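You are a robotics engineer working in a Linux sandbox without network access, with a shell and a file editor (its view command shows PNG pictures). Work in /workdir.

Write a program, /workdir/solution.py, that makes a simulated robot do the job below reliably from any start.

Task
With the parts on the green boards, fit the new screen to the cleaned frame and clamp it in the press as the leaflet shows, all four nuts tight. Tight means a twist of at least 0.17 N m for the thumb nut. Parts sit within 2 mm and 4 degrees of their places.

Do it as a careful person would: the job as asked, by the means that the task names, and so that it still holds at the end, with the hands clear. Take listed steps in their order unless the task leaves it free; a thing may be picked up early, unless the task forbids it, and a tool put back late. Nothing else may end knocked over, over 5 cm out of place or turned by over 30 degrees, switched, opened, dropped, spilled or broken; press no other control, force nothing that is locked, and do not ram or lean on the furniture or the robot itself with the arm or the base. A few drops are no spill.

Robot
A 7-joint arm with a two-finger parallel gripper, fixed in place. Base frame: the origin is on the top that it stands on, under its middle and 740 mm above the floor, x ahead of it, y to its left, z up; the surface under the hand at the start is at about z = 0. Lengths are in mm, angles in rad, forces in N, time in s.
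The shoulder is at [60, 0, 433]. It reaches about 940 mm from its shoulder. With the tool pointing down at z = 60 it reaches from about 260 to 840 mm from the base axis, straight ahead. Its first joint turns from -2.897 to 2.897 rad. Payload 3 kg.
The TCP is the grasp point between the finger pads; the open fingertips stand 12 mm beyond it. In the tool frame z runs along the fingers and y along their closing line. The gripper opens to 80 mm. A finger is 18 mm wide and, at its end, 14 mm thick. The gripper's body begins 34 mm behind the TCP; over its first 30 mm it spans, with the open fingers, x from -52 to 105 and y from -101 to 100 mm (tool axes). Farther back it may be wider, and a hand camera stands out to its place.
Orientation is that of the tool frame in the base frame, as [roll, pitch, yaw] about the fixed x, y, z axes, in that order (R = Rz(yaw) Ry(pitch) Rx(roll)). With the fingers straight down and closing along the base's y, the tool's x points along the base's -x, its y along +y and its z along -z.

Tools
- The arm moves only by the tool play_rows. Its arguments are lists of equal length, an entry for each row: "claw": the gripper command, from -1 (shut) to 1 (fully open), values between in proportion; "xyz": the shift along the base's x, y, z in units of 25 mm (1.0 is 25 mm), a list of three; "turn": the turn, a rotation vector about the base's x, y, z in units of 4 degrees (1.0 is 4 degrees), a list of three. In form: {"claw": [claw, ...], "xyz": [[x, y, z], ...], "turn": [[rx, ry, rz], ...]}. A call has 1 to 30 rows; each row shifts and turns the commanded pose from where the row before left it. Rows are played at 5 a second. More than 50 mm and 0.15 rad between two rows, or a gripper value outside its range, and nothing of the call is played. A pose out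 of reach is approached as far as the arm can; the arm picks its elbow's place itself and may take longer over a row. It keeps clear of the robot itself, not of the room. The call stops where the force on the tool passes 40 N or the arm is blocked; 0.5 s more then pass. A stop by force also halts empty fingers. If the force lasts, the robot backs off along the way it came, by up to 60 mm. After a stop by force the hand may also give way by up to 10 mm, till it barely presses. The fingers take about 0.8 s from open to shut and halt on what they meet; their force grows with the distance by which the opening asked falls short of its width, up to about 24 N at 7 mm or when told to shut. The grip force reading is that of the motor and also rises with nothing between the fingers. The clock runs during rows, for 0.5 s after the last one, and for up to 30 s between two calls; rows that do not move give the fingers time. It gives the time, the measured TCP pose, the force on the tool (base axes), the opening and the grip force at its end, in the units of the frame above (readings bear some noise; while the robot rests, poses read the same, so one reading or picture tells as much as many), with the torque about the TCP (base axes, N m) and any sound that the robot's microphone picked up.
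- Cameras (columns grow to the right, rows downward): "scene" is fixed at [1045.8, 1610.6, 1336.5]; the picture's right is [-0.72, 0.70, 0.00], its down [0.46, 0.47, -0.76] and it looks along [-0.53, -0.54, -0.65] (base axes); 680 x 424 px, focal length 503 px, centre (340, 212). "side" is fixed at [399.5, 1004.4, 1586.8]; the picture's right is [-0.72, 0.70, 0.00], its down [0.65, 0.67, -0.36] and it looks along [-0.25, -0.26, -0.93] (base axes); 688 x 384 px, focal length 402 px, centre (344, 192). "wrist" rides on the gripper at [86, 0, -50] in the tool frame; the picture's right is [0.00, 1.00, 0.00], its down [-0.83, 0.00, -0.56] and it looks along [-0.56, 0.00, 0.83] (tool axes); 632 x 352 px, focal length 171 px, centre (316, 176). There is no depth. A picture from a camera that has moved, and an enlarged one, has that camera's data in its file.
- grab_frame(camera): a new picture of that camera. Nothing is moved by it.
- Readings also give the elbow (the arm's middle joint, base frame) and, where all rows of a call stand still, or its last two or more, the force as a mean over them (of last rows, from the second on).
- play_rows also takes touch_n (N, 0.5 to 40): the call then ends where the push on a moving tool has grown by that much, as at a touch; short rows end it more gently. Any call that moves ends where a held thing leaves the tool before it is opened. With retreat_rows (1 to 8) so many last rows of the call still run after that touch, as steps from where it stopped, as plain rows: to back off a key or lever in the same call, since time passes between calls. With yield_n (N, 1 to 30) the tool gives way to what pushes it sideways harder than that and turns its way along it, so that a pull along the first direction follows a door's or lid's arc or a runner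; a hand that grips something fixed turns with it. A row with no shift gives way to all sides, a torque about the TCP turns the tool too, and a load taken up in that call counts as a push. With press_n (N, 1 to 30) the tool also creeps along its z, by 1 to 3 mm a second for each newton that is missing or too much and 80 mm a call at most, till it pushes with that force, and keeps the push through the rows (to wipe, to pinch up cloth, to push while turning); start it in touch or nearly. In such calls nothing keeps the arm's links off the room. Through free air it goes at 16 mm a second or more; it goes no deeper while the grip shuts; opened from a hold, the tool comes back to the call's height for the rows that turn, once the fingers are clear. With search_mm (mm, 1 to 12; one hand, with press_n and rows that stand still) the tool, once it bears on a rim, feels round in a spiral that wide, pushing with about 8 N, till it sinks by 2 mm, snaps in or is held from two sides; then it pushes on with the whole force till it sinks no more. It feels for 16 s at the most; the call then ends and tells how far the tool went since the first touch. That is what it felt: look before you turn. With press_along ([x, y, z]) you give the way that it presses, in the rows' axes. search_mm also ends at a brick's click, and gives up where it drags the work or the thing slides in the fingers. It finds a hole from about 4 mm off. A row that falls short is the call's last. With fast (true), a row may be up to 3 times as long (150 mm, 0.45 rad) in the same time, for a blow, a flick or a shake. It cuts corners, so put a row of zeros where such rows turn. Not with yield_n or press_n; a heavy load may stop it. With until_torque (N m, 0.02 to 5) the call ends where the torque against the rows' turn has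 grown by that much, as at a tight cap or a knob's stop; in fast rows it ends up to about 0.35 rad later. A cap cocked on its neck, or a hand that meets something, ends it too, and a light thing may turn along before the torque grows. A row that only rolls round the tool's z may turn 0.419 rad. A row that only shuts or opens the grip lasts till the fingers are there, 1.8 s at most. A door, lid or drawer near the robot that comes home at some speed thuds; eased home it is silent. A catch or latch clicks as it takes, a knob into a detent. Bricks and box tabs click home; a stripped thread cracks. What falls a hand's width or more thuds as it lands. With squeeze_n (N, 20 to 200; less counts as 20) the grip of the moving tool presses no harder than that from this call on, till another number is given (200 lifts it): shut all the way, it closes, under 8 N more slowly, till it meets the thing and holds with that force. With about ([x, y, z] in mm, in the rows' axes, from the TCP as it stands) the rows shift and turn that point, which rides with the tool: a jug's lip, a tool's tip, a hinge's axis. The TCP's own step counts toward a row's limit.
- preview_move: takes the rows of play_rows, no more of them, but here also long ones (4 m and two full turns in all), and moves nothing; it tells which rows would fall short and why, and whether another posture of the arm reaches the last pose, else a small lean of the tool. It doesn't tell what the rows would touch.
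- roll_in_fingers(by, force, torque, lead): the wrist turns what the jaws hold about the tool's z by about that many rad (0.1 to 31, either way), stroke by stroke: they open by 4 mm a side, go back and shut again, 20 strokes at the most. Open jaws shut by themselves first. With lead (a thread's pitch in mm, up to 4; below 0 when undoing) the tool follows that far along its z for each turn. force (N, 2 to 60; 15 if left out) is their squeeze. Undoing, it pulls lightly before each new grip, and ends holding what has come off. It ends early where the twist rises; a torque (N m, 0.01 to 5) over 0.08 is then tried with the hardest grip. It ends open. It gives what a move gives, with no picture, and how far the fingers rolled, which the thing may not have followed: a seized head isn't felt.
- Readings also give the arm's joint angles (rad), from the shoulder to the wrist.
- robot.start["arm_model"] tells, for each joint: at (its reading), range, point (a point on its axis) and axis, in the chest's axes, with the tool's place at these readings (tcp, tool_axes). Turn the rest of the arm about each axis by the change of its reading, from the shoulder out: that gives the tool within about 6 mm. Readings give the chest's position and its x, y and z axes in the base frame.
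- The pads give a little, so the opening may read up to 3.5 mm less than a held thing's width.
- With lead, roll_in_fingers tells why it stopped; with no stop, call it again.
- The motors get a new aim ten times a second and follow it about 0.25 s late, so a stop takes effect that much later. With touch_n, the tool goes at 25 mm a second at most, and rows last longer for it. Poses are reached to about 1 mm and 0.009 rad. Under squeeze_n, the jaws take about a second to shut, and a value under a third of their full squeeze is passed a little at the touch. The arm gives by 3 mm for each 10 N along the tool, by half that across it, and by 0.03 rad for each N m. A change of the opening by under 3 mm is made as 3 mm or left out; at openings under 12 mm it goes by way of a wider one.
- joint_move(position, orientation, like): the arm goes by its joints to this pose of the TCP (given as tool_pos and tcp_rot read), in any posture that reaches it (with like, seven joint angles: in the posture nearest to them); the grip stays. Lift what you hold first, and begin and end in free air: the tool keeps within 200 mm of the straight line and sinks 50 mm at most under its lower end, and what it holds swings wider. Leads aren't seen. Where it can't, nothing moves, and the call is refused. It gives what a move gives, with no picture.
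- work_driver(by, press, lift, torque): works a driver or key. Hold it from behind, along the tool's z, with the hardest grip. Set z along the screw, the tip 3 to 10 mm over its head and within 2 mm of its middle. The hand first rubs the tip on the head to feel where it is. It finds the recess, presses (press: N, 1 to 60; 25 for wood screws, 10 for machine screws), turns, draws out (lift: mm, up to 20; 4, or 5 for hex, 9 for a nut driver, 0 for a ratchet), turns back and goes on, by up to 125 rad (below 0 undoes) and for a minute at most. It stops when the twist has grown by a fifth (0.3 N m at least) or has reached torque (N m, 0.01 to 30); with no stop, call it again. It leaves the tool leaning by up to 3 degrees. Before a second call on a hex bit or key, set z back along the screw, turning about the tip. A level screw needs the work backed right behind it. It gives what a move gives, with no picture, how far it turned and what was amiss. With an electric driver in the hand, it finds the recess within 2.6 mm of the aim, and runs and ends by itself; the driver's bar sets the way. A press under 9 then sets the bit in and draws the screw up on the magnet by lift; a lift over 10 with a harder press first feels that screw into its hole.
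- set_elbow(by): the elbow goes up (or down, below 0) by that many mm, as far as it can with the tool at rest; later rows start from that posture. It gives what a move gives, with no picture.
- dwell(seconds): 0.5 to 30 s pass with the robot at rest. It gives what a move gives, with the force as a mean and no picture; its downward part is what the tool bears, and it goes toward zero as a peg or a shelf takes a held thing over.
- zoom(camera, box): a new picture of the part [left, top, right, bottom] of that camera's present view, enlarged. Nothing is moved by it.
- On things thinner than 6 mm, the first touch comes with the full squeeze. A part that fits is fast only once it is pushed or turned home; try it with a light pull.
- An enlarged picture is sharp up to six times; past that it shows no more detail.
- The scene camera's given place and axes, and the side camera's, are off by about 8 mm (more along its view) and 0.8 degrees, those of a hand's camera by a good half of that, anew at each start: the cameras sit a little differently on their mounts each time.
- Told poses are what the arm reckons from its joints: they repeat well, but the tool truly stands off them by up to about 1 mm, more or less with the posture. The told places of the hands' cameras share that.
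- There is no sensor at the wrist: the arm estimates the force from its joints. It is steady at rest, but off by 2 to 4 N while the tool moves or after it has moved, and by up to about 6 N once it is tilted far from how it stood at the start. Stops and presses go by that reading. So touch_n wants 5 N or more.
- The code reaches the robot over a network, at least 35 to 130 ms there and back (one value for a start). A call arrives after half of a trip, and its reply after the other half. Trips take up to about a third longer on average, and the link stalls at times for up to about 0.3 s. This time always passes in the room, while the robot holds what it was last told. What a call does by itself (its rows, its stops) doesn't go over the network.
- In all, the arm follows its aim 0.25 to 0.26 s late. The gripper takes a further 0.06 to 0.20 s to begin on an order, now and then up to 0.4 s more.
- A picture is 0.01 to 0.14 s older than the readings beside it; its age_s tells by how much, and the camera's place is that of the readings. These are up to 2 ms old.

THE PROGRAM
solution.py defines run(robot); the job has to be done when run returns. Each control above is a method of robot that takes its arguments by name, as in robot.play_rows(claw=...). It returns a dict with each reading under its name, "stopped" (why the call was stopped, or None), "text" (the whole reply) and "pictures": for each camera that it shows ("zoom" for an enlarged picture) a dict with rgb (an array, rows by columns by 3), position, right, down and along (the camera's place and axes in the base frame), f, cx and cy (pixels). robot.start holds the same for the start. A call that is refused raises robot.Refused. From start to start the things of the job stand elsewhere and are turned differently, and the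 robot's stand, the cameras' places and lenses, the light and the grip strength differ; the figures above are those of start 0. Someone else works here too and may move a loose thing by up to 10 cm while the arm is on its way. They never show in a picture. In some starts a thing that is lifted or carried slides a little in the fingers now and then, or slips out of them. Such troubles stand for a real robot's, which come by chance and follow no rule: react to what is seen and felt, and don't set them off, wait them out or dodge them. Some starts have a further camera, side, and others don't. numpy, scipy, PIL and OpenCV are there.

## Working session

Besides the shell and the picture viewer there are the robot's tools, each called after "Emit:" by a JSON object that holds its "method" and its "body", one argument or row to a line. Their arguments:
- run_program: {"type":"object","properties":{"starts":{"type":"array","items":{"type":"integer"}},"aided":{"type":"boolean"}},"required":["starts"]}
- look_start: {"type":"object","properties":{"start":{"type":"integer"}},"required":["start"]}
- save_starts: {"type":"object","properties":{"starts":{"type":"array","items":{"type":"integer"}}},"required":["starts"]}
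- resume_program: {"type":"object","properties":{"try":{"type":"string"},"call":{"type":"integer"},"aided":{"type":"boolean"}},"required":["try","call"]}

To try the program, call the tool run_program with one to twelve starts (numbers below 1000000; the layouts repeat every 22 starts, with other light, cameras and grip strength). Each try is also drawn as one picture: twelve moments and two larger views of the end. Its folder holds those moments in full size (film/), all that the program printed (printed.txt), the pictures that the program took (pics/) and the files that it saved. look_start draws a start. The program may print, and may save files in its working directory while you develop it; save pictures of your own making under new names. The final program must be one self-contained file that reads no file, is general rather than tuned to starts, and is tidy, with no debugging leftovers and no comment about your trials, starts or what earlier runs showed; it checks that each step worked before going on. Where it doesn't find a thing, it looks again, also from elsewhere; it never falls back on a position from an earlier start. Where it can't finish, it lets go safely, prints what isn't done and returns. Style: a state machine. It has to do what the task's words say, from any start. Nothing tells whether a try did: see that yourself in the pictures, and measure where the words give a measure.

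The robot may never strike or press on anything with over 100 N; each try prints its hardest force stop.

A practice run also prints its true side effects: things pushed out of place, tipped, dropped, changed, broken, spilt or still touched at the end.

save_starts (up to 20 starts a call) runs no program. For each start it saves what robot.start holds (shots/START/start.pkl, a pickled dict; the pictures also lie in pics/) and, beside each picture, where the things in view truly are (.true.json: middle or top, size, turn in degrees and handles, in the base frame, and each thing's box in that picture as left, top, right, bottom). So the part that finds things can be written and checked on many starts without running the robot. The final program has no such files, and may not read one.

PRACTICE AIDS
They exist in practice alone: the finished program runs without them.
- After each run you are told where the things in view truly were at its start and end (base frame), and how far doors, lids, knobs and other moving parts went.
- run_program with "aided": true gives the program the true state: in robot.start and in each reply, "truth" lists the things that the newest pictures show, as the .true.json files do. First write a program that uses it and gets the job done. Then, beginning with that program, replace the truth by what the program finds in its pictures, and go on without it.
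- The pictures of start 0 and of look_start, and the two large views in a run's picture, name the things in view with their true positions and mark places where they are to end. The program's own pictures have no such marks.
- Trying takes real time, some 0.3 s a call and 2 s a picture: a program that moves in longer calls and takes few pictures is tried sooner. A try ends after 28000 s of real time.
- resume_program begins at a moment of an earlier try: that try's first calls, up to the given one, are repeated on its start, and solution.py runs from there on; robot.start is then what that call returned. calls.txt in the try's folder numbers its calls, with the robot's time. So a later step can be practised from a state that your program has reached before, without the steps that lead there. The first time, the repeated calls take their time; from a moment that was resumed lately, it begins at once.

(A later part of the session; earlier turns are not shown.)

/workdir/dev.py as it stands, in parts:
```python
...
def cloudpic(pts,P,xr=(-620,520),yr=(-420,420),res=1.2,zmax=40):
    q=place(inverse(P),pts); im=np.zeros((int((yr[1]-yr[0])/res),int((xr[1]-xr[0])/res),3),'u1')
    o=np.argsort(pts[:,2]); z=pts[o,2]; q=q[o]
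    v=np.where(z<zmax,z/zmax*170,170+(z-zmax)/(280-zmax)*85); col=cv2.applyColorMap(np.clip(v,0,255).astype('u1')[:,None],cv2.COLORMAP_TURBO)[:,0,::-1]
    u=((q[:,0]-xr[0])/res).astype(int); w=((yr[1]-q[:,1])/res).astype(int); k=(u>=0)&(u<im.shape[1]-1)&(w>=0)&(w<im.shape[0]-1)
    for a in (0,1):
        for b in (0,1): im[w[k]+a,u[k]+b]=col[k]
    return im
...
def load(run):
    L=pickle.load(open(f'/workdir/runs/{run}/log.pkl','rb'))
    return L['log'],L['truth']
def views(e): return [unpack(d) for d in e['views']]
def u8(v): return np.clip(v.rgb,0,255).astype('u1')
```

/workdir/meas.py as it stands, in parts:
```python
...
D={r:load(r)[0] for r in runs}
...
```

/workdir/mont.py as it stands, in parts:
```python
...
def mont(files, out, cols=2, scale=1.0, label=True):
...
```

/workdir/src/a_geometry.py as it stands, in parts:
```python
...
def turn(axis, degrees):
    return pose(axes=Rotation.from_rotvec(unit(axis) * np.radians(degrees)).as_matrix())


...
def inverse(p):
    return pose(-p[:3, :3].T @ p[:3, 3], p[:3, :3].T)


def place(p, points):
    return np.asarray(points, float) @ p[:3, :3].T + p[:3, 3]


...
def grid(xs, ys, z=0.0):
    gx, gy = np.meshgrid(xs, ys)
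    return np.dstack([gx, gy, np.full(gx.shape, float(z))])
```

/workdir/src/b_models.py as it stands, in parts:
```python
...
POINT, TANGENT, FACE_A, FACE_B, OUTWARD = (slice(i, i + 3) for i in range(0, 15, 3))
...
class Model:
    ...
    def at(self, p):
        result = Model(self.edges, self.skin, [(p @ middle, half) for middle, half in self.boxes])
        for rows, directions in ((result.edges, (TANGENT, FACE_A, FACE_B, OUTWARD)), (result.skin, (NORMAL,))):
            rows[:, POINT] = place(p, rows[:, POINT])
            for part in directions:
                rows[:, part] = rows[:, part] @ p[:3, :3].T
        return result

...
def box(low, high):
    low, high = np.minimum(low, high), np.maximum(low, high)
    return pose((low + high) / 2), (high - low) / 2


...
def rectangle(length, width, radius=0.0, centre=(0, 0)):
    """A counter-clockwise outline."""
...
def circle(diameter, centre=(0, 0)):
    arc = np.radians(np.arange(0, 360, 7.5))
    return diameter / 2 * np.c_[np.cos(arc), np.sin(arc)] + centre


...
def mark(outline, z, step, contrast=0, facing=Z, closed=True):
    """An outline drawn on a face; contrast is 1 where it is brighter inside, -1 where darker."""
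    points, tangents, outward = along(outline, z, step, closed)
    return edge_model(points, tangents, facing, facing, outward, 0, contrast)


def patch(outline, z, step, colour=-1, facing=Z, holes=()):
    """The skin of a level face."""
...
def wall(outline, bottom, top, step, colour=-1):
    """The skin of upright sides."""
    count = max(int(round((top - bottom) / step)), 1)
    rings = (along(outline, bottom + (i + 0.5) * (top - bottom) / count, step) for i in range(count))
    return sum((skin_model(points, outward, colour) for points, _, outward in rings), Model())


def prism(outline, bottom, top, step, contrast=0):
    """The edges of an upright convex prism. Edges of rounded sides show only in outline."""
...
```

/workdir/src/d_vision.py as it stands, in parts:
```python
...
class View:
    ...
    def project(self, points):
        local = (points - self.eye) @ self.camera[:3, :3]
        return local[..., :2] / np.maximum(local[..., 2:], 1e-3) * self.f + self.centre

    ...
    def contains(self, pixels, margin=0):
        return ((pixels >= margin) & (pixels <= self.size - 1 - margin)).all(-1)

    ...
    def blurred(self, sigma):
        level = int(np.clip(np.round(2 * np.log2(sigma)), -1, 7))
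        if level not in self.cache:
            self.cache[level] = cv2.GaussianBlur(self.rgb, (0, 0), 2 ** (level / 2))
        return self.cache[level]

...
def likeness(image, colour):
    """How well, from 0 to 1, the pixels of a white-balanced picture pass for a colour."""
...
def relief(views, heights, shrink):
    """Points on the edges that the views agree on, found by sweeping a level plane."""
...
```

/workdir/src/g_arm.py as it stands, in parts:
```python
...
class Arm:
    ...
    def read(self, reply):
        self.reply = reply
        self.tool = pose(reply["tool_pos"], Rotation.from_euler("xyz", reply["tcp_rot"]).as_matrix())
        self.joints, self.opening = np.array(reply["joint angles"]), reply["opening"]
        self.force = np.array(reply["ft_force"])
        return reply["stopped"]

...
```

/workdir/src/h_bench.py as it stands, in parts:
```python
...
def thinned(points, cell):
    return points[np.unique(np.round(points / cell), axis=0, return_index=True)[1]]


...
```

View /workdir/v/m.png

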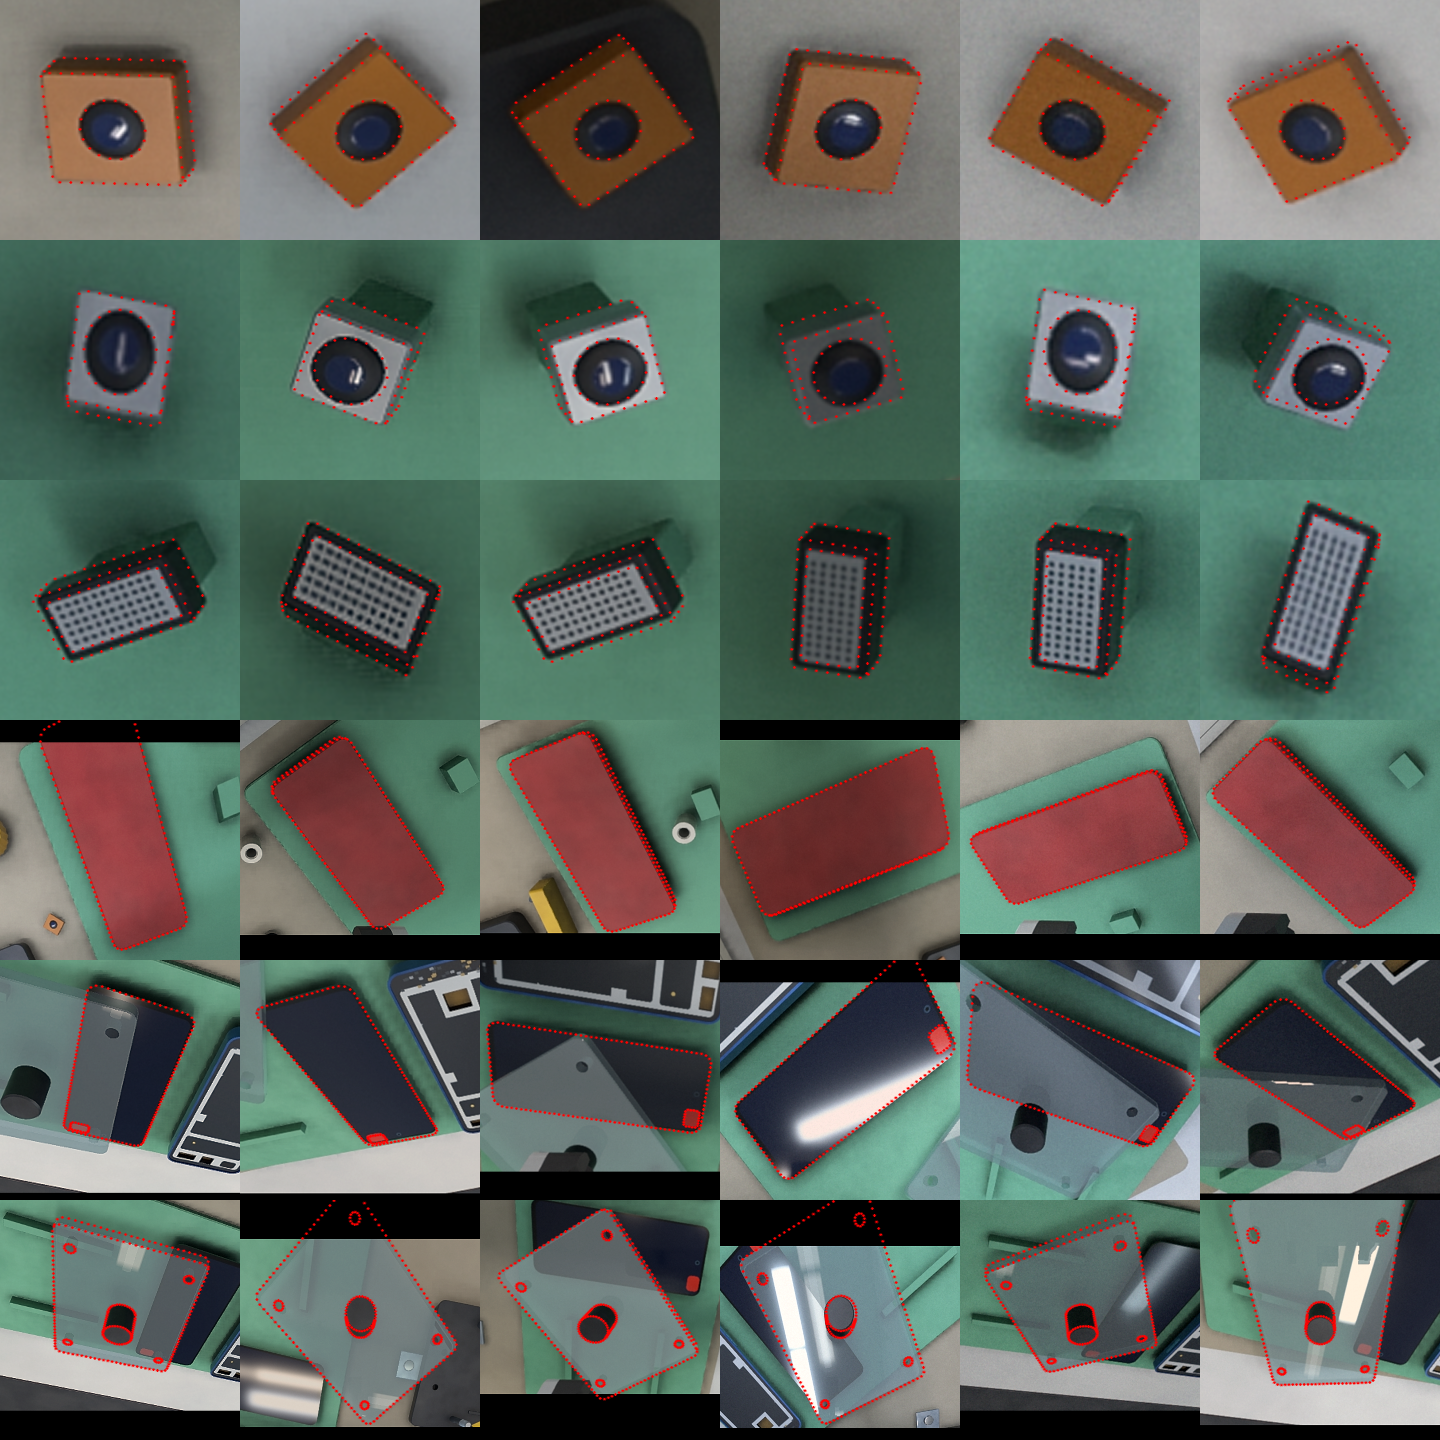

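View /workdir/v/c.png

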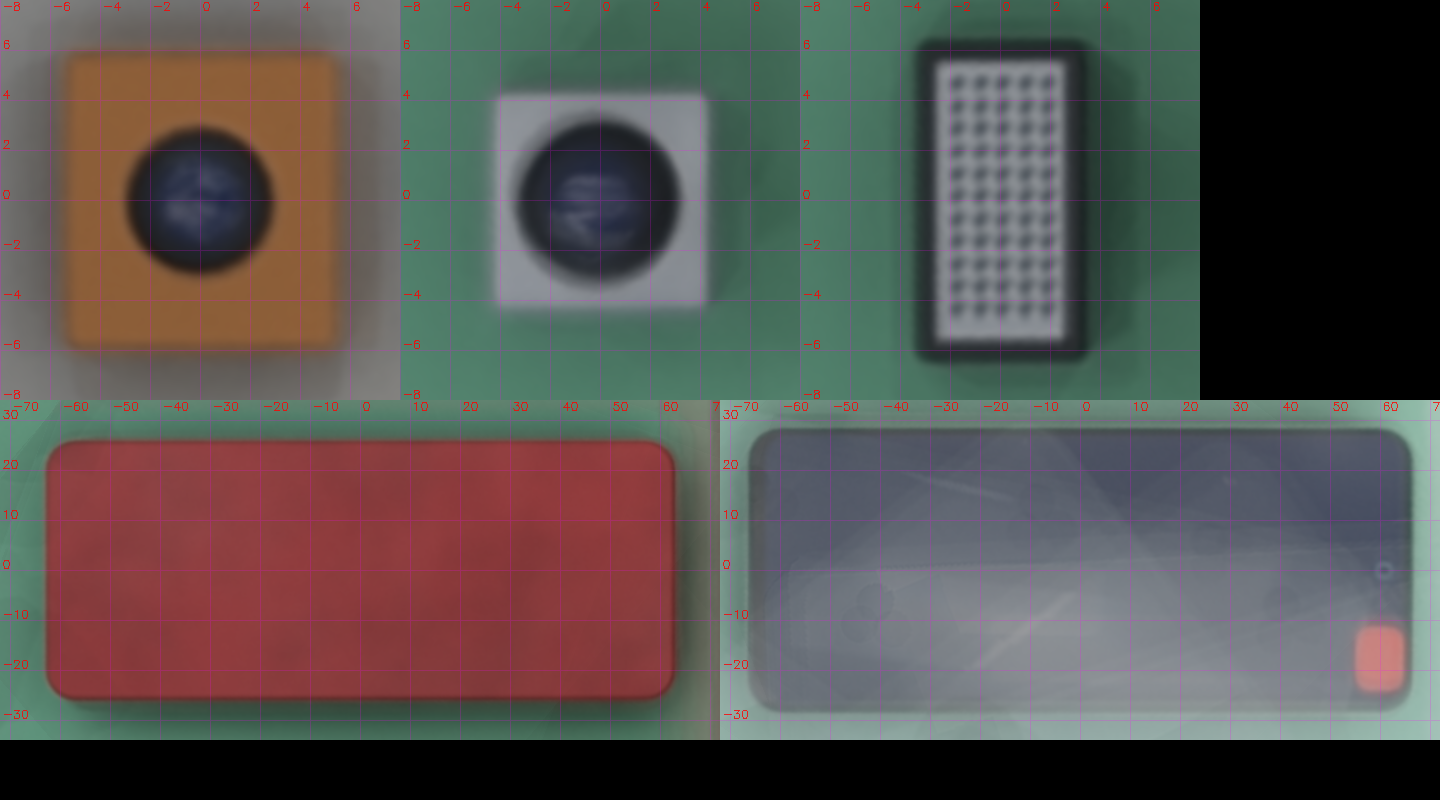

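```bash
cd /workdir && cat > t17.py <<'EOF'
exec(open('meas.py').read())
import collections
C=collections.defaultdict(list)
for r in runs:
    L,T=load(r); P=[e for e in L if e['tag']=='press'][0]['press']
    for t in T: C[t['name']].append((place(inverse(P),t['centre'])[:2].round(),t['size'],t['foot_top_z']))
for k,v in C.items(): print(k,len(v),v[0])
# tilted things
A=pickle.load(open('truth_all.pkl','rb'))
for s,T in A.items():
    print(s,[(t['name'][:12],t['tilt'],t['foot_top_z']) for t in T if t['tilt']>3 and t['size'][0]<140])
# stop in start 9
for e in D['014_start9']:
    if e['tag']=='end stop': print(e['truth'])
ims=[]
for e in D['014_start11']:
    if e['tag']=='fingerprint reader': ims+=[u8(v) for v in views(e)]; print(e['truth'])
for e in D['014_start9']:
    if e['tag']=='end stop': ims+=[u8(v) for v in views(e)]
mont(ims[:6],'v/a.png',3,scale=.8,label=False)
EOF
python3 t17.py
```

```text
cleaned phone frame 9 (array([294., 110.]), [136.0, 60.0, 8.0], [13.0, 21.0])
selfie camera 9 (array([-182.,  104.]), [9.0, 9.0, 4.0], [13.0, 18.0])
fingerprint reader 9 (array([-117.,  -57.]), [11.0, 12.0, 4.0], [0.0, 4.0])
replacement screen 9 (array([276.,  34.]), [133.0, 57.0, 2.0], [10.0, 33.0])
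pressure pad 9 (array([-180.,  -87.]), [126.0, 52.0, 7.0], [13.0, 20.0])
press plate 9 (array([349., -48.]), [138.0, 104.0, 31.0], [0.0, 46.0])
end stop 18 (array([ -25., -115.]), [16.0, 50.0, 17.0], [0.0, 17.0])
stop sleeve 36 (array([ -8., 130.]), [14.0, 14.0, 16.0], [0.0, 16.0])
thumb nut 39 (array([  99., -116.]), [25.0, 25.0, 15.0], [0.0, 15.0])
camera glass 8 (array([-420., -120.]), [33.0, 18.0, 4.0], [13.0, 17.0])
wide green parts board 8 (array([-232.,  -15.]), [190.0, 280.0, 14.0], [0.0, 14.0])
earpiece 9 (array([-232.,  103.]), [7.0, 13.0, 4.0], [13.0, 17.0])
narrow green parts board 8 (array([270.,  13.]), [170.0, 280.0, 13.0], [0.0, 13.0])
leaflet 10 (array([  28., -275.]), [420.0, 193.0, 265.0], [0.0, 265.0])
board cover plate 3 (array([-399.,  -45.]), [41.0, 39.0, 2.0], [13.0, 15.0])
ear speaker 4 (array([-378.,  100.]), [9.0, 15.0, 5.0], [13.0, 18.0])
green main board 7 (array([-389.,   25.]), [27.0, 36.0, 3.0], [13.0, 16.0])
chip shield 1 (array([-450.,   18.]), [15.0, 19.0, 3.0], [11.0, 14.0])
dock cover plate 2 (array([-456.,  -54.]), [24.0, 53.0, 2.0], [13.0, 15.0])
small blue parts board 2 (array([-420.,  -14.]), [130.0, 280.0, 13.0], [0.0, 13.0])
scrap tray 1 (array([675., 120.]), [110.0, 130.0, 24.0], [0.0, 24.0])
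swollen battery 1 (array([675., 236.]), [56.0, 36.0, 6.0], [0.0, 6.0])
stripped phone 1 (array([-620.,    0.]), [136.0, 60.0, 11.0], [14.0, 25.0])
0 [('end stop', 90, [5.0, 21.0]), ('thumb nut', 90, [-5.0, 28.0])]
1 []
2 []
3 []
4 [('replacement ', 9, [10.0, 33.0]), ('press plate', 9, [0.0, 46.0]), ('thumb nut', 43, [-6.0, 27.0])]
5 []
6 [('stop sleeve', 90, [-3.0, 16.0])]
7 [('end stop', 90, [0.0, 16.0]), ('stop sleeve', 90, [-3.0, 16.0])]
8 [('stop sleeve', 90, [-3.0, 16.0])]
9 [('stop sleeve', 90, [0.0, 14.0])]
10 []
11 [('press plate', 6, [0.0, 49.0]), ('fingerprint ', 54, [5.0, 17.0])]
12 []
13 []
14 []
15 [('press plate', 5, [0.0, 46.0])]
16 [('press plate', 6, [0.0, 44.0]), ('end stop', 90, [0.0, 16.0])]
17 []
18 [('fingerprint ', 37, [0.0, 10.0]), ('replacement ', 8, [10.0, 31.0]), ('press plate', 8, [0.0, 53.0])]
19 []
{'name': 'end stop', 'centre': [334.0, -7.0, 14.0], 'size': [16.0, 50.0, 17.0], 'yaw': -172.0, 'tilt': 0, 'foot_top_z': [5.0, 22.0]}
{'name': 'end stop', 'centre': [619.0, 88.0, 9.0], 'size': [16.0, 50.0, 17.0], 'yaw': 125.0, 'tilt': 0, 'foot_top_z': [0.0, 17.0]}
{'name': 'fingerprint reader', 'centre': [310.0, -77.0, 11.0], 'size': [11.0, 12.0, 4.0], 'yaw': -44.0, 'tilt': 54, 'foot_top_z': [5.0, 17.0]}
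```

View /workdir/v/a.png

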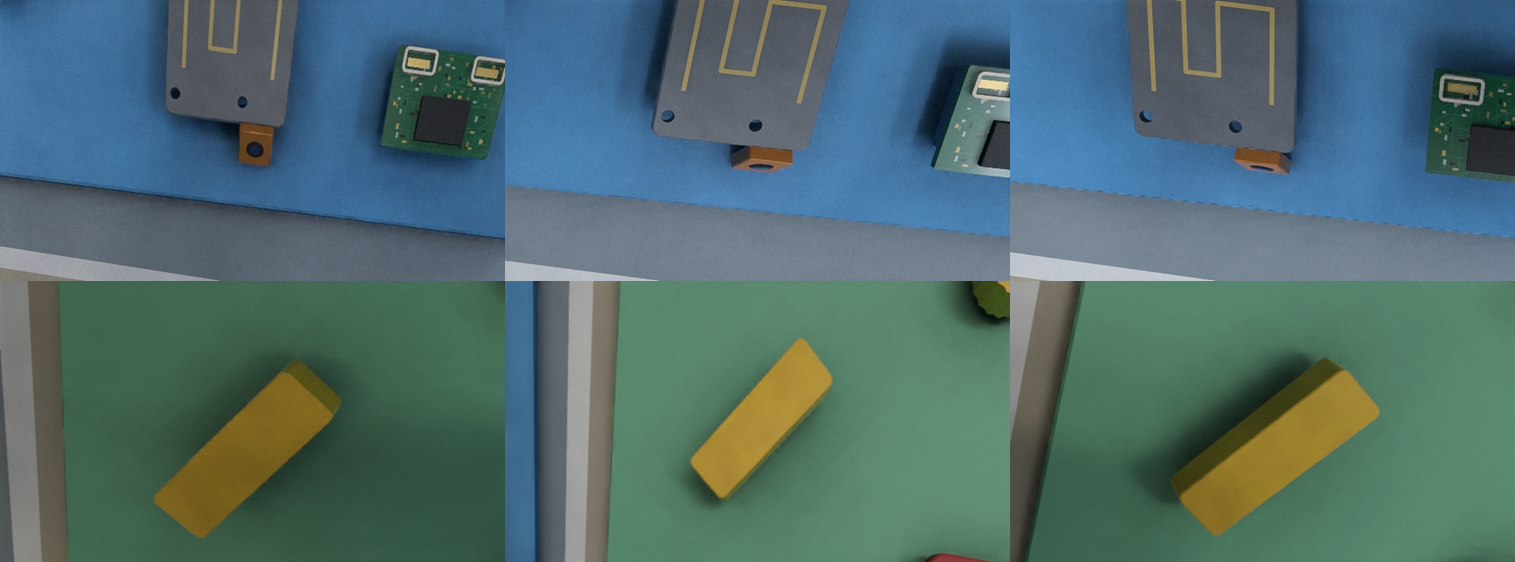

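```bash
cd /workdir && cat >> src/b_models.py <<'EOF'


def solid(outline, bottom, top, step, colour=-1, contrast=0, holes=()):
    """The edges and the skin of an upright convex prism."""
    faces = patch(outline, top, step, colour, Z, holes) + patch(outline, bottom, step, colour, -Z, holes)
    return prism(outline, bottom, top, step, contrast) + wall(outline, bottom, top, step, colour) + faces


def core(x, y, bottom, top):
    """A box inside a solid, which hides what is behind it."""
    return Model(boxes=[box((-x, -y, bottom), (x, y, top))])
EOF
cat > src/c_things.py <<'EOF'


# ----------------------------------------------------------------------------------------------
# The things of the job. The press's frame lies on its top, with x along the arrow; a part's
# frame lies in its middle, with the axes that it has in the press.
# ----------------------------------------------------------------------------------------------

DARK, PALE, YELLOW, ORANGE, RED, GREEN, BLUE = range(7)


def corners(x, y):
    return [(x, y), (-x, y), (-x, -y), (x, -y)]


STUDS, STUD_HEIGHT = corners(52.2, 41.1), 33.0
PRESS_OUTLINE = rectangle(184.8, 108.6, 6)
READER_POCKET, EARPIECE_POCKET, SELFIE_POCKET = (-43.9, 0), (57.9, -16), (57.9, 0)
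FRAME_FLOOR, FRAME_RIM = 2.7, 3.9


def press_model():
    arrow = np.array([(0, -3), (8, -3), (8, -7.5), (18.5, 0), (8, 7.5), (8, 3), (0, 3)]) + (12.95, 44.2)
    model = mark(PRESS_OUTLINE, -1.06, 5, -1) + mark(arrow, 0, 2, 1) + patch(arrow, 0, 2, YELLOW)
    model += patch(rectangle(170, 70), 0, 12, DARK)
    for hole, stud in zip(corners(76.85, 15.05), STUDS):
        model += mark(circle(5.1, hole), 0, 2, -1) + mark(circle(4.1, stud), STUD_HEIGHT, 2)
    return model


def stop_model():
    model = solid(rectangle(16, 50, 2), -1.1, 8.5, 2, YELLOW) + core(7.2, 24.2, -0.8, 8.2)
    for y in (-15.05, 15.05):
        model += solid(circle(4.8, (0, y)), -8.5, -1.5, 1.5)
    return model


def frame_model():
    bay = [(-53.6, -23.15), (28.05, -23.15), (28.05, 23.15), (-53.6, 23.15),
           (-53.6, 9.3), (-34.85, 9.3), (-34.85, -9.3), (-53.6, -9.3)]
    dark = [np.array(bay), rectangle(17.45, 47.4, 1.5, (40.8, 0)), rectangle(8.7, 11.5, 2, (57.7, 17.4))]
    pockets = [rectangle(11.4, 12.4, 0, READER_POCKET), rectangle(7.4, 13.4, 0, EARPIECE_POCKET),
               rectangle(9.4, 9.4, 0, SELFIE_POCKET)]
    sheet = rectangle(120.6, 52.4, 2.5, (2.7, 0))
    model = solid(rectangle(136, 60, 8.2), -4, FRAME_RIM, 4) + mark(rectangle(133.4, 57.4, 6.8), FRAME_RIM, 5, -1)
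    model += mark(sheet, FRAME_FLOOR, 3, 1) + patch(sheet, FRAME_FLOOR, 4, PALE, holes=dark + pockets)
    model += patch(dark[0], FRAME_FLOOR, 9, DARK)
    return sum((mark(outline, FRAME_FLOOR, 2.5, -1) for outline in dark + pockets), model)


def lens_model(length, width, lens, height, colour):
    model = solid(rectangle(length, width, 0.3), -1.8, 2, 1, colour, holes=[circle(lens + 0.5)])
    return model + mark(circle(lens), height, 0.7, -1) + patch(circle(lens - 1), height, 1, DARK)


def earpiece_model():
    grille = rectangle(5.2, 11.2)
    model = solid(rectangle(6.9, 12.9, 0.3), -1.9, 1.9, 1, DARK, -1, [grille])
    return model + mark(grille, 1.9, 1, 1) + patch(grille, 1.9, 1.5, PALE)


def screen_model():
    outline, tab = rectangle(133, 57, 6.6), rectangle(9.35, 12.6, 2, (59.8, -17.6))
    model = mark(outline, 1, 3, -1) + patch(outline, 1, 9, DARK, holes=[tab]) + patch(outline, 1, 4)
    return model + wall(outline, -1, 1, 2) + mark(tab, 1, 1.5) + patch(tab, 1, 2, RED)


def sleeve_model():
    model = solid(circle(13.9), -8, 8, 1.5, PALE, holes=[circle(8.3)])
    for side in (1, -1):
        model += mark(circle(8.3), 8 * side, 1.5, -1, side * Z) + mark(circle(6.55), 7.25 * side, 1, -1, side * Z)
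    return model


def plate_model():
    model = solid(rectangle(137.8, 103.8, 6), -15, -7, 4) + solid(circle(21.8), -7, 15.2, 2.5, DARK, -1)
    return sum((mark(circle(7.1, stud), -7, 2) for stud in STUDS), model + core(7, 7, -7, 15))


def nut_model():
    bore = [circle(7.5)]
    model = solid(circle(24.2), -3.5, 7.5, 2, YELLOW, holes=bore) + solid(circle(14), -7.5, -3.5, 2, YELLOW, holes=bore)
    model += mark(bore[0], 7.5, 1.2, -1) + mark(bore[0], -7.5, 1.2, -1, -Z)
    return model + core(8.3, 8.3, -3.2, 7.2) + core(8.3, 8.3, -3.2, 7.2).at(turn(Z, 45))


class Part:
    """A kind of part. It looks the same after each of its folds of a turn (0: after any turn)."""

    def __init__(self, name, model, colour, folds, tilts, reversible=False):
        self.name, self.model, self.colour, self.folds, self.tilts = name, model, colour, folds, tilts
        self.reversible = reversible
        self.points = np.vstack([model.edges[:, POINT], model.skin[:, POINT]])
        self.half = abs(self.points).max(0)
        self.radius = np.linalg.norm(self.points, axis=1).max()

    def turns(self, tilts, step):
        """The ways that it may lie with its z tilted by the given angles, step degrees apart."""
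        spins = np.arange(0, 360 / self.folds, step) if self.folds else [0]
        result = []
        for tilt in tilts:
            count = max(int(round(360 * np.sin(np.radians(tilt)) / step)), 1)
            for way in np.arange(count) * 360 / count:
                result += [turn(Z, way) @ turn(Y, tilt) @ turn(Z, spin) for spin in spins]
        return result


PRESS = press_model()
STOP = Part("end stop", stop_model(), YELLOW, 2, (0, 20, 40, 65, 90, 180))
FRAME = Part("frame", frame_model(), PALE, 1, (0, 10))
READER = Part("fingerprint reader", lens_model(10.9, 11.9, 5.9, 2.1, ORANGE), ORANGE, 2, (0, 20, 40, 60, 90, 180))
EARPIECE = Part("earpiece", earpiece_model(), DARK, 2, (0, 20, 40, 60, 90, 180))
SELFIE = Part("selfie camera", lens_model(8.7, 8.7, 6.5, 2.45, PALE), DARK, 4, (0, 20, 40, 60, 90, 180))
SCREEN = Part("screen", screen_model(), DARK, 1, (0, 10))
PAD = Part("pad", solid(rectangle(126, 52, 6), -2.4, 3.2, 4, RED), RED, 2, (0, 10))
SLEEVE = Part("sleeve", sleeve_model(), PALE, 0, (0, 20, 45, 70, 90), reversible=True)
PLATE = Part("plate", plate_model(), DARK, 2, (0, 10))
NUT = Part("thumb nut", nut_model(), YELLOW, 0, (0, 20, 40, 65, 90, 135, 180))
EOF
cat > t18.py <<'EOF'
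exec(open('meas.py').read())
NAMES={'end stop':STOP,'cleaned phone frame':FRAME,'fingerprint reader':READER,'earpiece':EARPIECE,'selfie camera':SELFIE,'replacement screen':SCREEN,'pressure pad':PAD,'stop sleeve':SLEEVE,'press plate':PLATE,'thumb nut':NUT}
for p in NAMES.values(): print(p.name,len(p.model.edges),len(p.model.skin),p.half,p.radius)
import pickle
for r in runs:
    e=D[r][0]; V=views(e)[:-4]; t=time.time(); R=relief(V,np.arange(-6,60,2.0),2); print(r,len(V),time.time()-t,sum(map(len,R)))
    pickle.dump(R,open(f'/tmp/rel_{r}.pkl','wb'))
EOF
python3 t18.py
```

```text
end stop 672 876 [ 8.  25.   8.5] 27.090773629493157
frame 638 1352 [68. 30.  4.] 71.90930132564215
fingerprint reader 200 397 [5.45 5.95 2.1 ] 8.190039699734278
earpiece 195 249 [3.45 6.45 1.9 ] 7.438688206737948
selfie camera 181 240 [4.35 4.35 2.45] 6.270964838045261
screen 150 764 [66.5 28.5  1. ] 70.32103139157985
pad 200 918 [63.  26.   3.2] 66.44243767266182
sleeve 614 415 [6.95 6.95 8.  ] 10.597287388761332
plate 778 2385 [68.9 51.9 15.2] 84.9956666999894
thumb nut 496 528 [12.1 12.1  7.5] 14.235870187663275
014_start4 12 3.489025831222534 68782
014_start6 12 3.620954990386963 68210
014_start7 12 3.4942469596862793 69308
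014_start9 12 3.5895204544067383 74471
014_start11 12 3.434842109680176 75267
014_start13 12 3.5445716381073 66902
014_start18 12 3.579390048980713 68640
014_start19 12 3.3822808265686035 65491
012_start0 12 3.4514923095703125 66332
```

```bash
cd /workdir && cat >> meas.py <<'EOF'
NAMES={'end stop':STOP,'cleaned phone frame':FRAME,'fingerprint reader':READER,'earpiece':EARPIECE,'selfie camera':SELFIE,'replacement screen':SCREEN,'pressure pad':PAD,'stop sleeve':SLEEVE,'press plate':PLATE,'thumb nut':NUT}
EOF
cat > t19.py <<'EOF'
exec(open('meas.py').read())
def hints(part, views, clouds, lo, hi, n=40):
    points=[]
    for view,cloud in zip(views,clouds):
        colour=cv2.dilate(likeness(view.blurred(0.7),part.colour),np.ones((5,5),'u1'))
        columns,rows=np.clip(np.round(view.project(cloud)),0,view.size-1).astype(int).T
        points.append(cloud[(colour[rows,columns]>0.5)&(cloud[:,2]>lo)&(cloud[:,2]<hi)])
    points=thinned(np.vstack(points),1.5)
    out=[]
    rad=min(part.radius,60)
    while len(points) and len(out)<n:
        sample=thinned(points,rad/2); tree=cKDTree(points)
        counts=tree.query_ball_point(sample,rad,return_length=True)
        if counts.max()<8: break
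        near=np.linalg.norm(points-sample[counts.argmax()],axis=1)<rad
        out.append((points[near].mean(0),counts.max())); points=points[np.linalg.norm(points-out[-1][0],axis=1)>rad*1.1]
    return out
H={'end stop':(6,32),'cleaned phone frame':(15,26),'fingerprint reader':(-2,20),'earpiece':(13,21),'selfie camera':(13,21),'replacement screen':(10,24),'pressure pad':(10,26),'stop sleeve':(9,32),'press plate':(33,56),'thumb nut':(6,32)}
for name,part in NAMES.items():
  print(name)
  for r in runs:
    e=D[r][0]; V=views(e)[:-4]; R=pickle.load(open(f'/tmp/rel_{r}.pkl','rb')); t=time.time()
    h=hints(part,V,R,*H[name],n=200); c=np.array([x[0] for x in h]).reshape(-1,3)
    res=[]
    for x in D[r]:
        if x['tag']==name:
            d=np.linalg.norm((c-x['truth']['centre'])[:,:2],axis=1); k=d.argmin(); res.append(f'#{k} d{d[k]:.0f} n{h[k][1]}')
    print('  ',r,len(h),f'{time.time()-t:.1f}s',res)
EOF
python3 t19.py
```

```text
end stop
   014_start4 12 0.2s ['#0 d2 n832', '#2 d3 n472']
   014_start6 18 0.1s ['#6 d5 n302', '#0 d4 n673']
   014_start7 14 0.1s ['#0 d4 n544', '#11 d22 n32']
   014_start9 17 0.1s ['#0 d3 n703', '#4 d2 n437']
   014_start11 15 0.1s ['#3 d14 n340', '#9 d21 n65']
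   014_start13 12 0.1s ['#1 d1 n720']
   014_start18 17 0.1s ['#1 d1 n545', '#4 d4 n400']
   014_start19 15 0.1s ['#3 d2 n538', '#0 d1 n683']
   012_start0 18 0.1s ['#0 d2 n746', '#1 d4 n575']
cleaned phone frame
   014_start4 25 0.1s ['#0 d3 n2357']
   014_start6 25 0.1s ['#0 d15 n1704']
   014_start7 25 0.1s ['#0 d7 n1940']
   014_start9 23 0.1s ['#0 d26 n2026']
   014_start11 24 0.1s ['#0 d7 n2341']
   014_start13 27 0.1s ['#0 d6 n2547']
   014_start18 24 0.1s ['#0 d8 n2944']
   014_start19 24 0.1s ['#0 d16 n2032']
   012_start0 27 0.1s ['#0 d2 n2492']
fingerprint reader
   014_start4 4 0.1s ['#0 d1 n133']
   014_start6 9 0.1s []
   014_start7 23 0.1s ['#0 d2 n117']
   014_start9 24 0.1s ['#0 d1 n146']
   014_start11 4 0.1s ['#0 d1 n89']
   014_start13 3 0.1s ['#0 d2 n122']
   014_start18 19 0.1s ['#0 d1 n89']
   014_start19 15 0.1s ['#0 d1 n107']
   012_start0 13 0.1s ['#0 d2 n124']
earpiece
   014_start4 200 0.9s ['#56 d43 n54']
   014_start6 200 1.1s ['#9 d51 n89']
   014_start7 200 1.0s ['#156 d2 n21']
   014_start9 200 1.3s ['#115 d3 n38']
   014_start11 200 0.9s ['#73 d49 n47']
   014_start13 200 0.7s ['#70 d3 n40']
   014_start18 200 0.8s ['#101 d46 n28']
   014_start19 200 1.4s ['#71 d2 n57']
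   012_start0 200 1.1s ['#93 d4 n36']
selfie camera
   014_start4 200 1.2s ['#58 d1 n45']
   014_start6 200 1.6s ['#7 d2 n74']
   014_start7 200 1.3s ['#18 d1 n63']
   014_start9 200 1.6s ['#110 d3 n35']
   014_start11 200 1.2s ['#67 d1 n44']
   014_start13 200 0.9s ['#3 d1 n79']
   014_start18 200 1.0s ['#98 d0 n29']
   014_start19 200 1.8s ['#8 d1 n76']
   012_start0 200 1.4s ['#7 d2 n74']
replacement screen
   014_start4 28 0.1s ['#8 d39 n417']
   014_start6 32 0.1s ['#9 d43 n445']
   014_start7 28 0.1s ['#16 d57 n137']
   014_start9 29 0.1s ['#7 d47 n763']
   014_start11 25 0.1s ['#9 d53 n363']
   014_start13 32 0.1s ['#10 d59 n172']
   014_start18 29 0.1s ['#5 d35 n647']
   014_start19 29 0.1s ['#4 d36 n1016']
   012_start0 28 0.1s ['#12 d42 n289']
pressure pad
   014_start4 3 0.1s ['#0 d13 n1250']
   014_start6 4 0.1s ['#0 d13 n1092']
   014_start7 3 0.1s ['#0 d19 n1182']
   014_start9 4 0.1s ['#0 d14 n1431']
   014_start11 4 0.1s ['#0 d8 n1498']
   014_start13 3 0.1s ['#0 d14 n884']
   014_start18 2 0.1s ['#0 d12 n1258']
   014_start19 5 0.1s ['#0 d9 n1095']
   012_start0 3 0.1s ['#0 d10 n1141']
stop sleeve
   014_start4 200 0.8s ['#1 d4 n264', '#0 d6 n284', '#2 d2 n217', '#13 d0 n163']
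   014_start6 200 0.8s ['#2 d1 n218', '#10 d4 n153', '#0 d2 n277', '#1 d1 n226']
   014_start7 189 0.7s ['#1 d1 n249', '#0 d3 n252', '#25 d3 n131', '#4 d1 n218']
   014_start9 187 0.6s ['#20 d1 n128', '#3 d1 n186', '#80 d2 n60', '#2 d2 n196']
   014_start11 200 0.8s ['#4 d1 n235', '#6 d3 n210', '#3 d1 n237', '#10 d0 n189']
   014_start13 200 0.8s ['#2 d2 n254', '#26 d2 n128', '#1 d2 n283', '#0 d2 n287']
   014_start18 200 1.0s ['#1 d3 n312', '#5 d1 n234', '#0 d1 n344', '#2 d1 n272']
   014_start19 171 0.5s ['#4 d1 n206', '#1 d4 n317', '#0 d3 n326', '#2 d4 n295']
   012_start0 200 1.0s ['#1 d2 n318', '#3 d2 n294', '#0 d4 n342', '#2 d3 n300']
press plate
   014_start4 8 0.0s ['#6 d5 n120']
   014_start6 10 0.0s ['#4 d5 n230']
   014_start7 10 0.0s ['#3 d5 n220']
   014_start9 9 0.0s ['#4 d5 n214']
   014_start11 8 0.0s ['#2 d3 n254']
   014_start13 9 0.0s ['#7 d6 n104']
   014_start18 11 0.0s ['#0 d4 n301']
   014_start19 9 0.0s ['#4 d4 n176']
   012_start0 9 0.0s ['#6 d5 n151']
thumb nut
   014_start4 20 0.1s ['#7 d1 n232', '#1 d4 n403', '#0 d0 n442', '#3 d2 n388']
   014_start6 29 0.1s ['#1 d3 n427', '#0 d3 n469', '#5 d2 n277', '#2 d1 n410']
   014_start7 21 0.1s ['#1 d3 n345', '#0 d3 n411', '#2 d4 n321', '#5 d4 n241']
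   014_start9 30 0.1s ['#2 d5 n361', '#0 d4 n399', '#1 d3 n384']
   014_start11 22 0.1s ['#7 d1 n89', '#1 d3 n379', '#5 d1 n153', '#0 d3 n389']
   014_start13 18 0.1s ['#12 d127 n36', '#0 d0 n472', '#2 d4 n351', '#7 d0 n196']
   014_start18 27 0.1s ['#1 d4 n393', '#2 d1 n372', '#0 d0 n529', '#5 d5 n292', '#0 d20 n529', '#21 d32 n23', '#14 d60 n42']
   014_start19 23 0.1s ['#7 d3 n142', '#9 d1 n130', '#1 d1 n412', '#0 d3 n475']
   012_start0 27 0.1s ['#2 d4 n357', '#7 d5 n254', '#0 d4 n386', '#8 d4 n181']
```

```bash
cd /workdir && cat > t20.py <<'EOF'
exec(open('meas.py').read())
ims=[]
for r in ['014_start7','014_start11','014_start13']:
    e=D[r][0]; V=views(e)[:-4]; P=e['press']
    g=place(P,grid(np.arange(-520,480,1.4),np.arange(350,-320,-1.4),2))
    acc=0;w=0
    for v in V:
        uv=v.project(g); m=v.contains(uv)[...,None]; acc=acc+v.sample(uv)*m; w=w+m
    o=(acc/np.maximum(w,1)).clip(0,255).astype('u1')
    R=pickle.load(open(f'/tmp/rel_{r}.pkl','rb'))
    c=cloudpic(np.vstack(R),P,(-520,480),(-320,350),1.4)
    o[...,2]=np.where(w[...,0]<3,255,o[...,2])
    for x in D[r]:
        if 'truth' in x:
            q=place(inverse(P),x['truth']['centre']); cv2.circle(c,(int((q[0]+520)/1.4),int((350-q[1])/1.4)),16,(255,255,255),1)
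    ims+=[o,c]
    print([np.percentile(v.rgb.min(2),90).round() for v in V])
mont(ims,'v/a.png',2,label=False)
EOF
python3 t20.py
```

```text
[np.float32(195.0), np.float32(202.0), np.float32(198.0), np.float32(181.0), np.float32(203.0), np.float32(191.0), np.float32(202.0), np.float32(189.0), np.float32(164.0), np.float32(164.0), np.float32(197.0), np.float32(194.0)]
[np.float32(210.0), np.float32(218.0), np.float32(223.0), np.float32(217.0), np.float32(215.0), np.float32(217.0), np.float32(206.0), np.float32(200.0), np.float32(185.0), np.float32(174.0), np.float32(195.0), np.float32(220.0)]
[np.float32(208.0), np.float32(211.0), np.float32(228.0), np.float32(195.0), np.float32(204.0), np.float32(209.0), np.float32(204.0), np.float32(215.0), np.float32(177.0), np.float32(167.0), np.float32(177.0), np.float32(203.0)]
```

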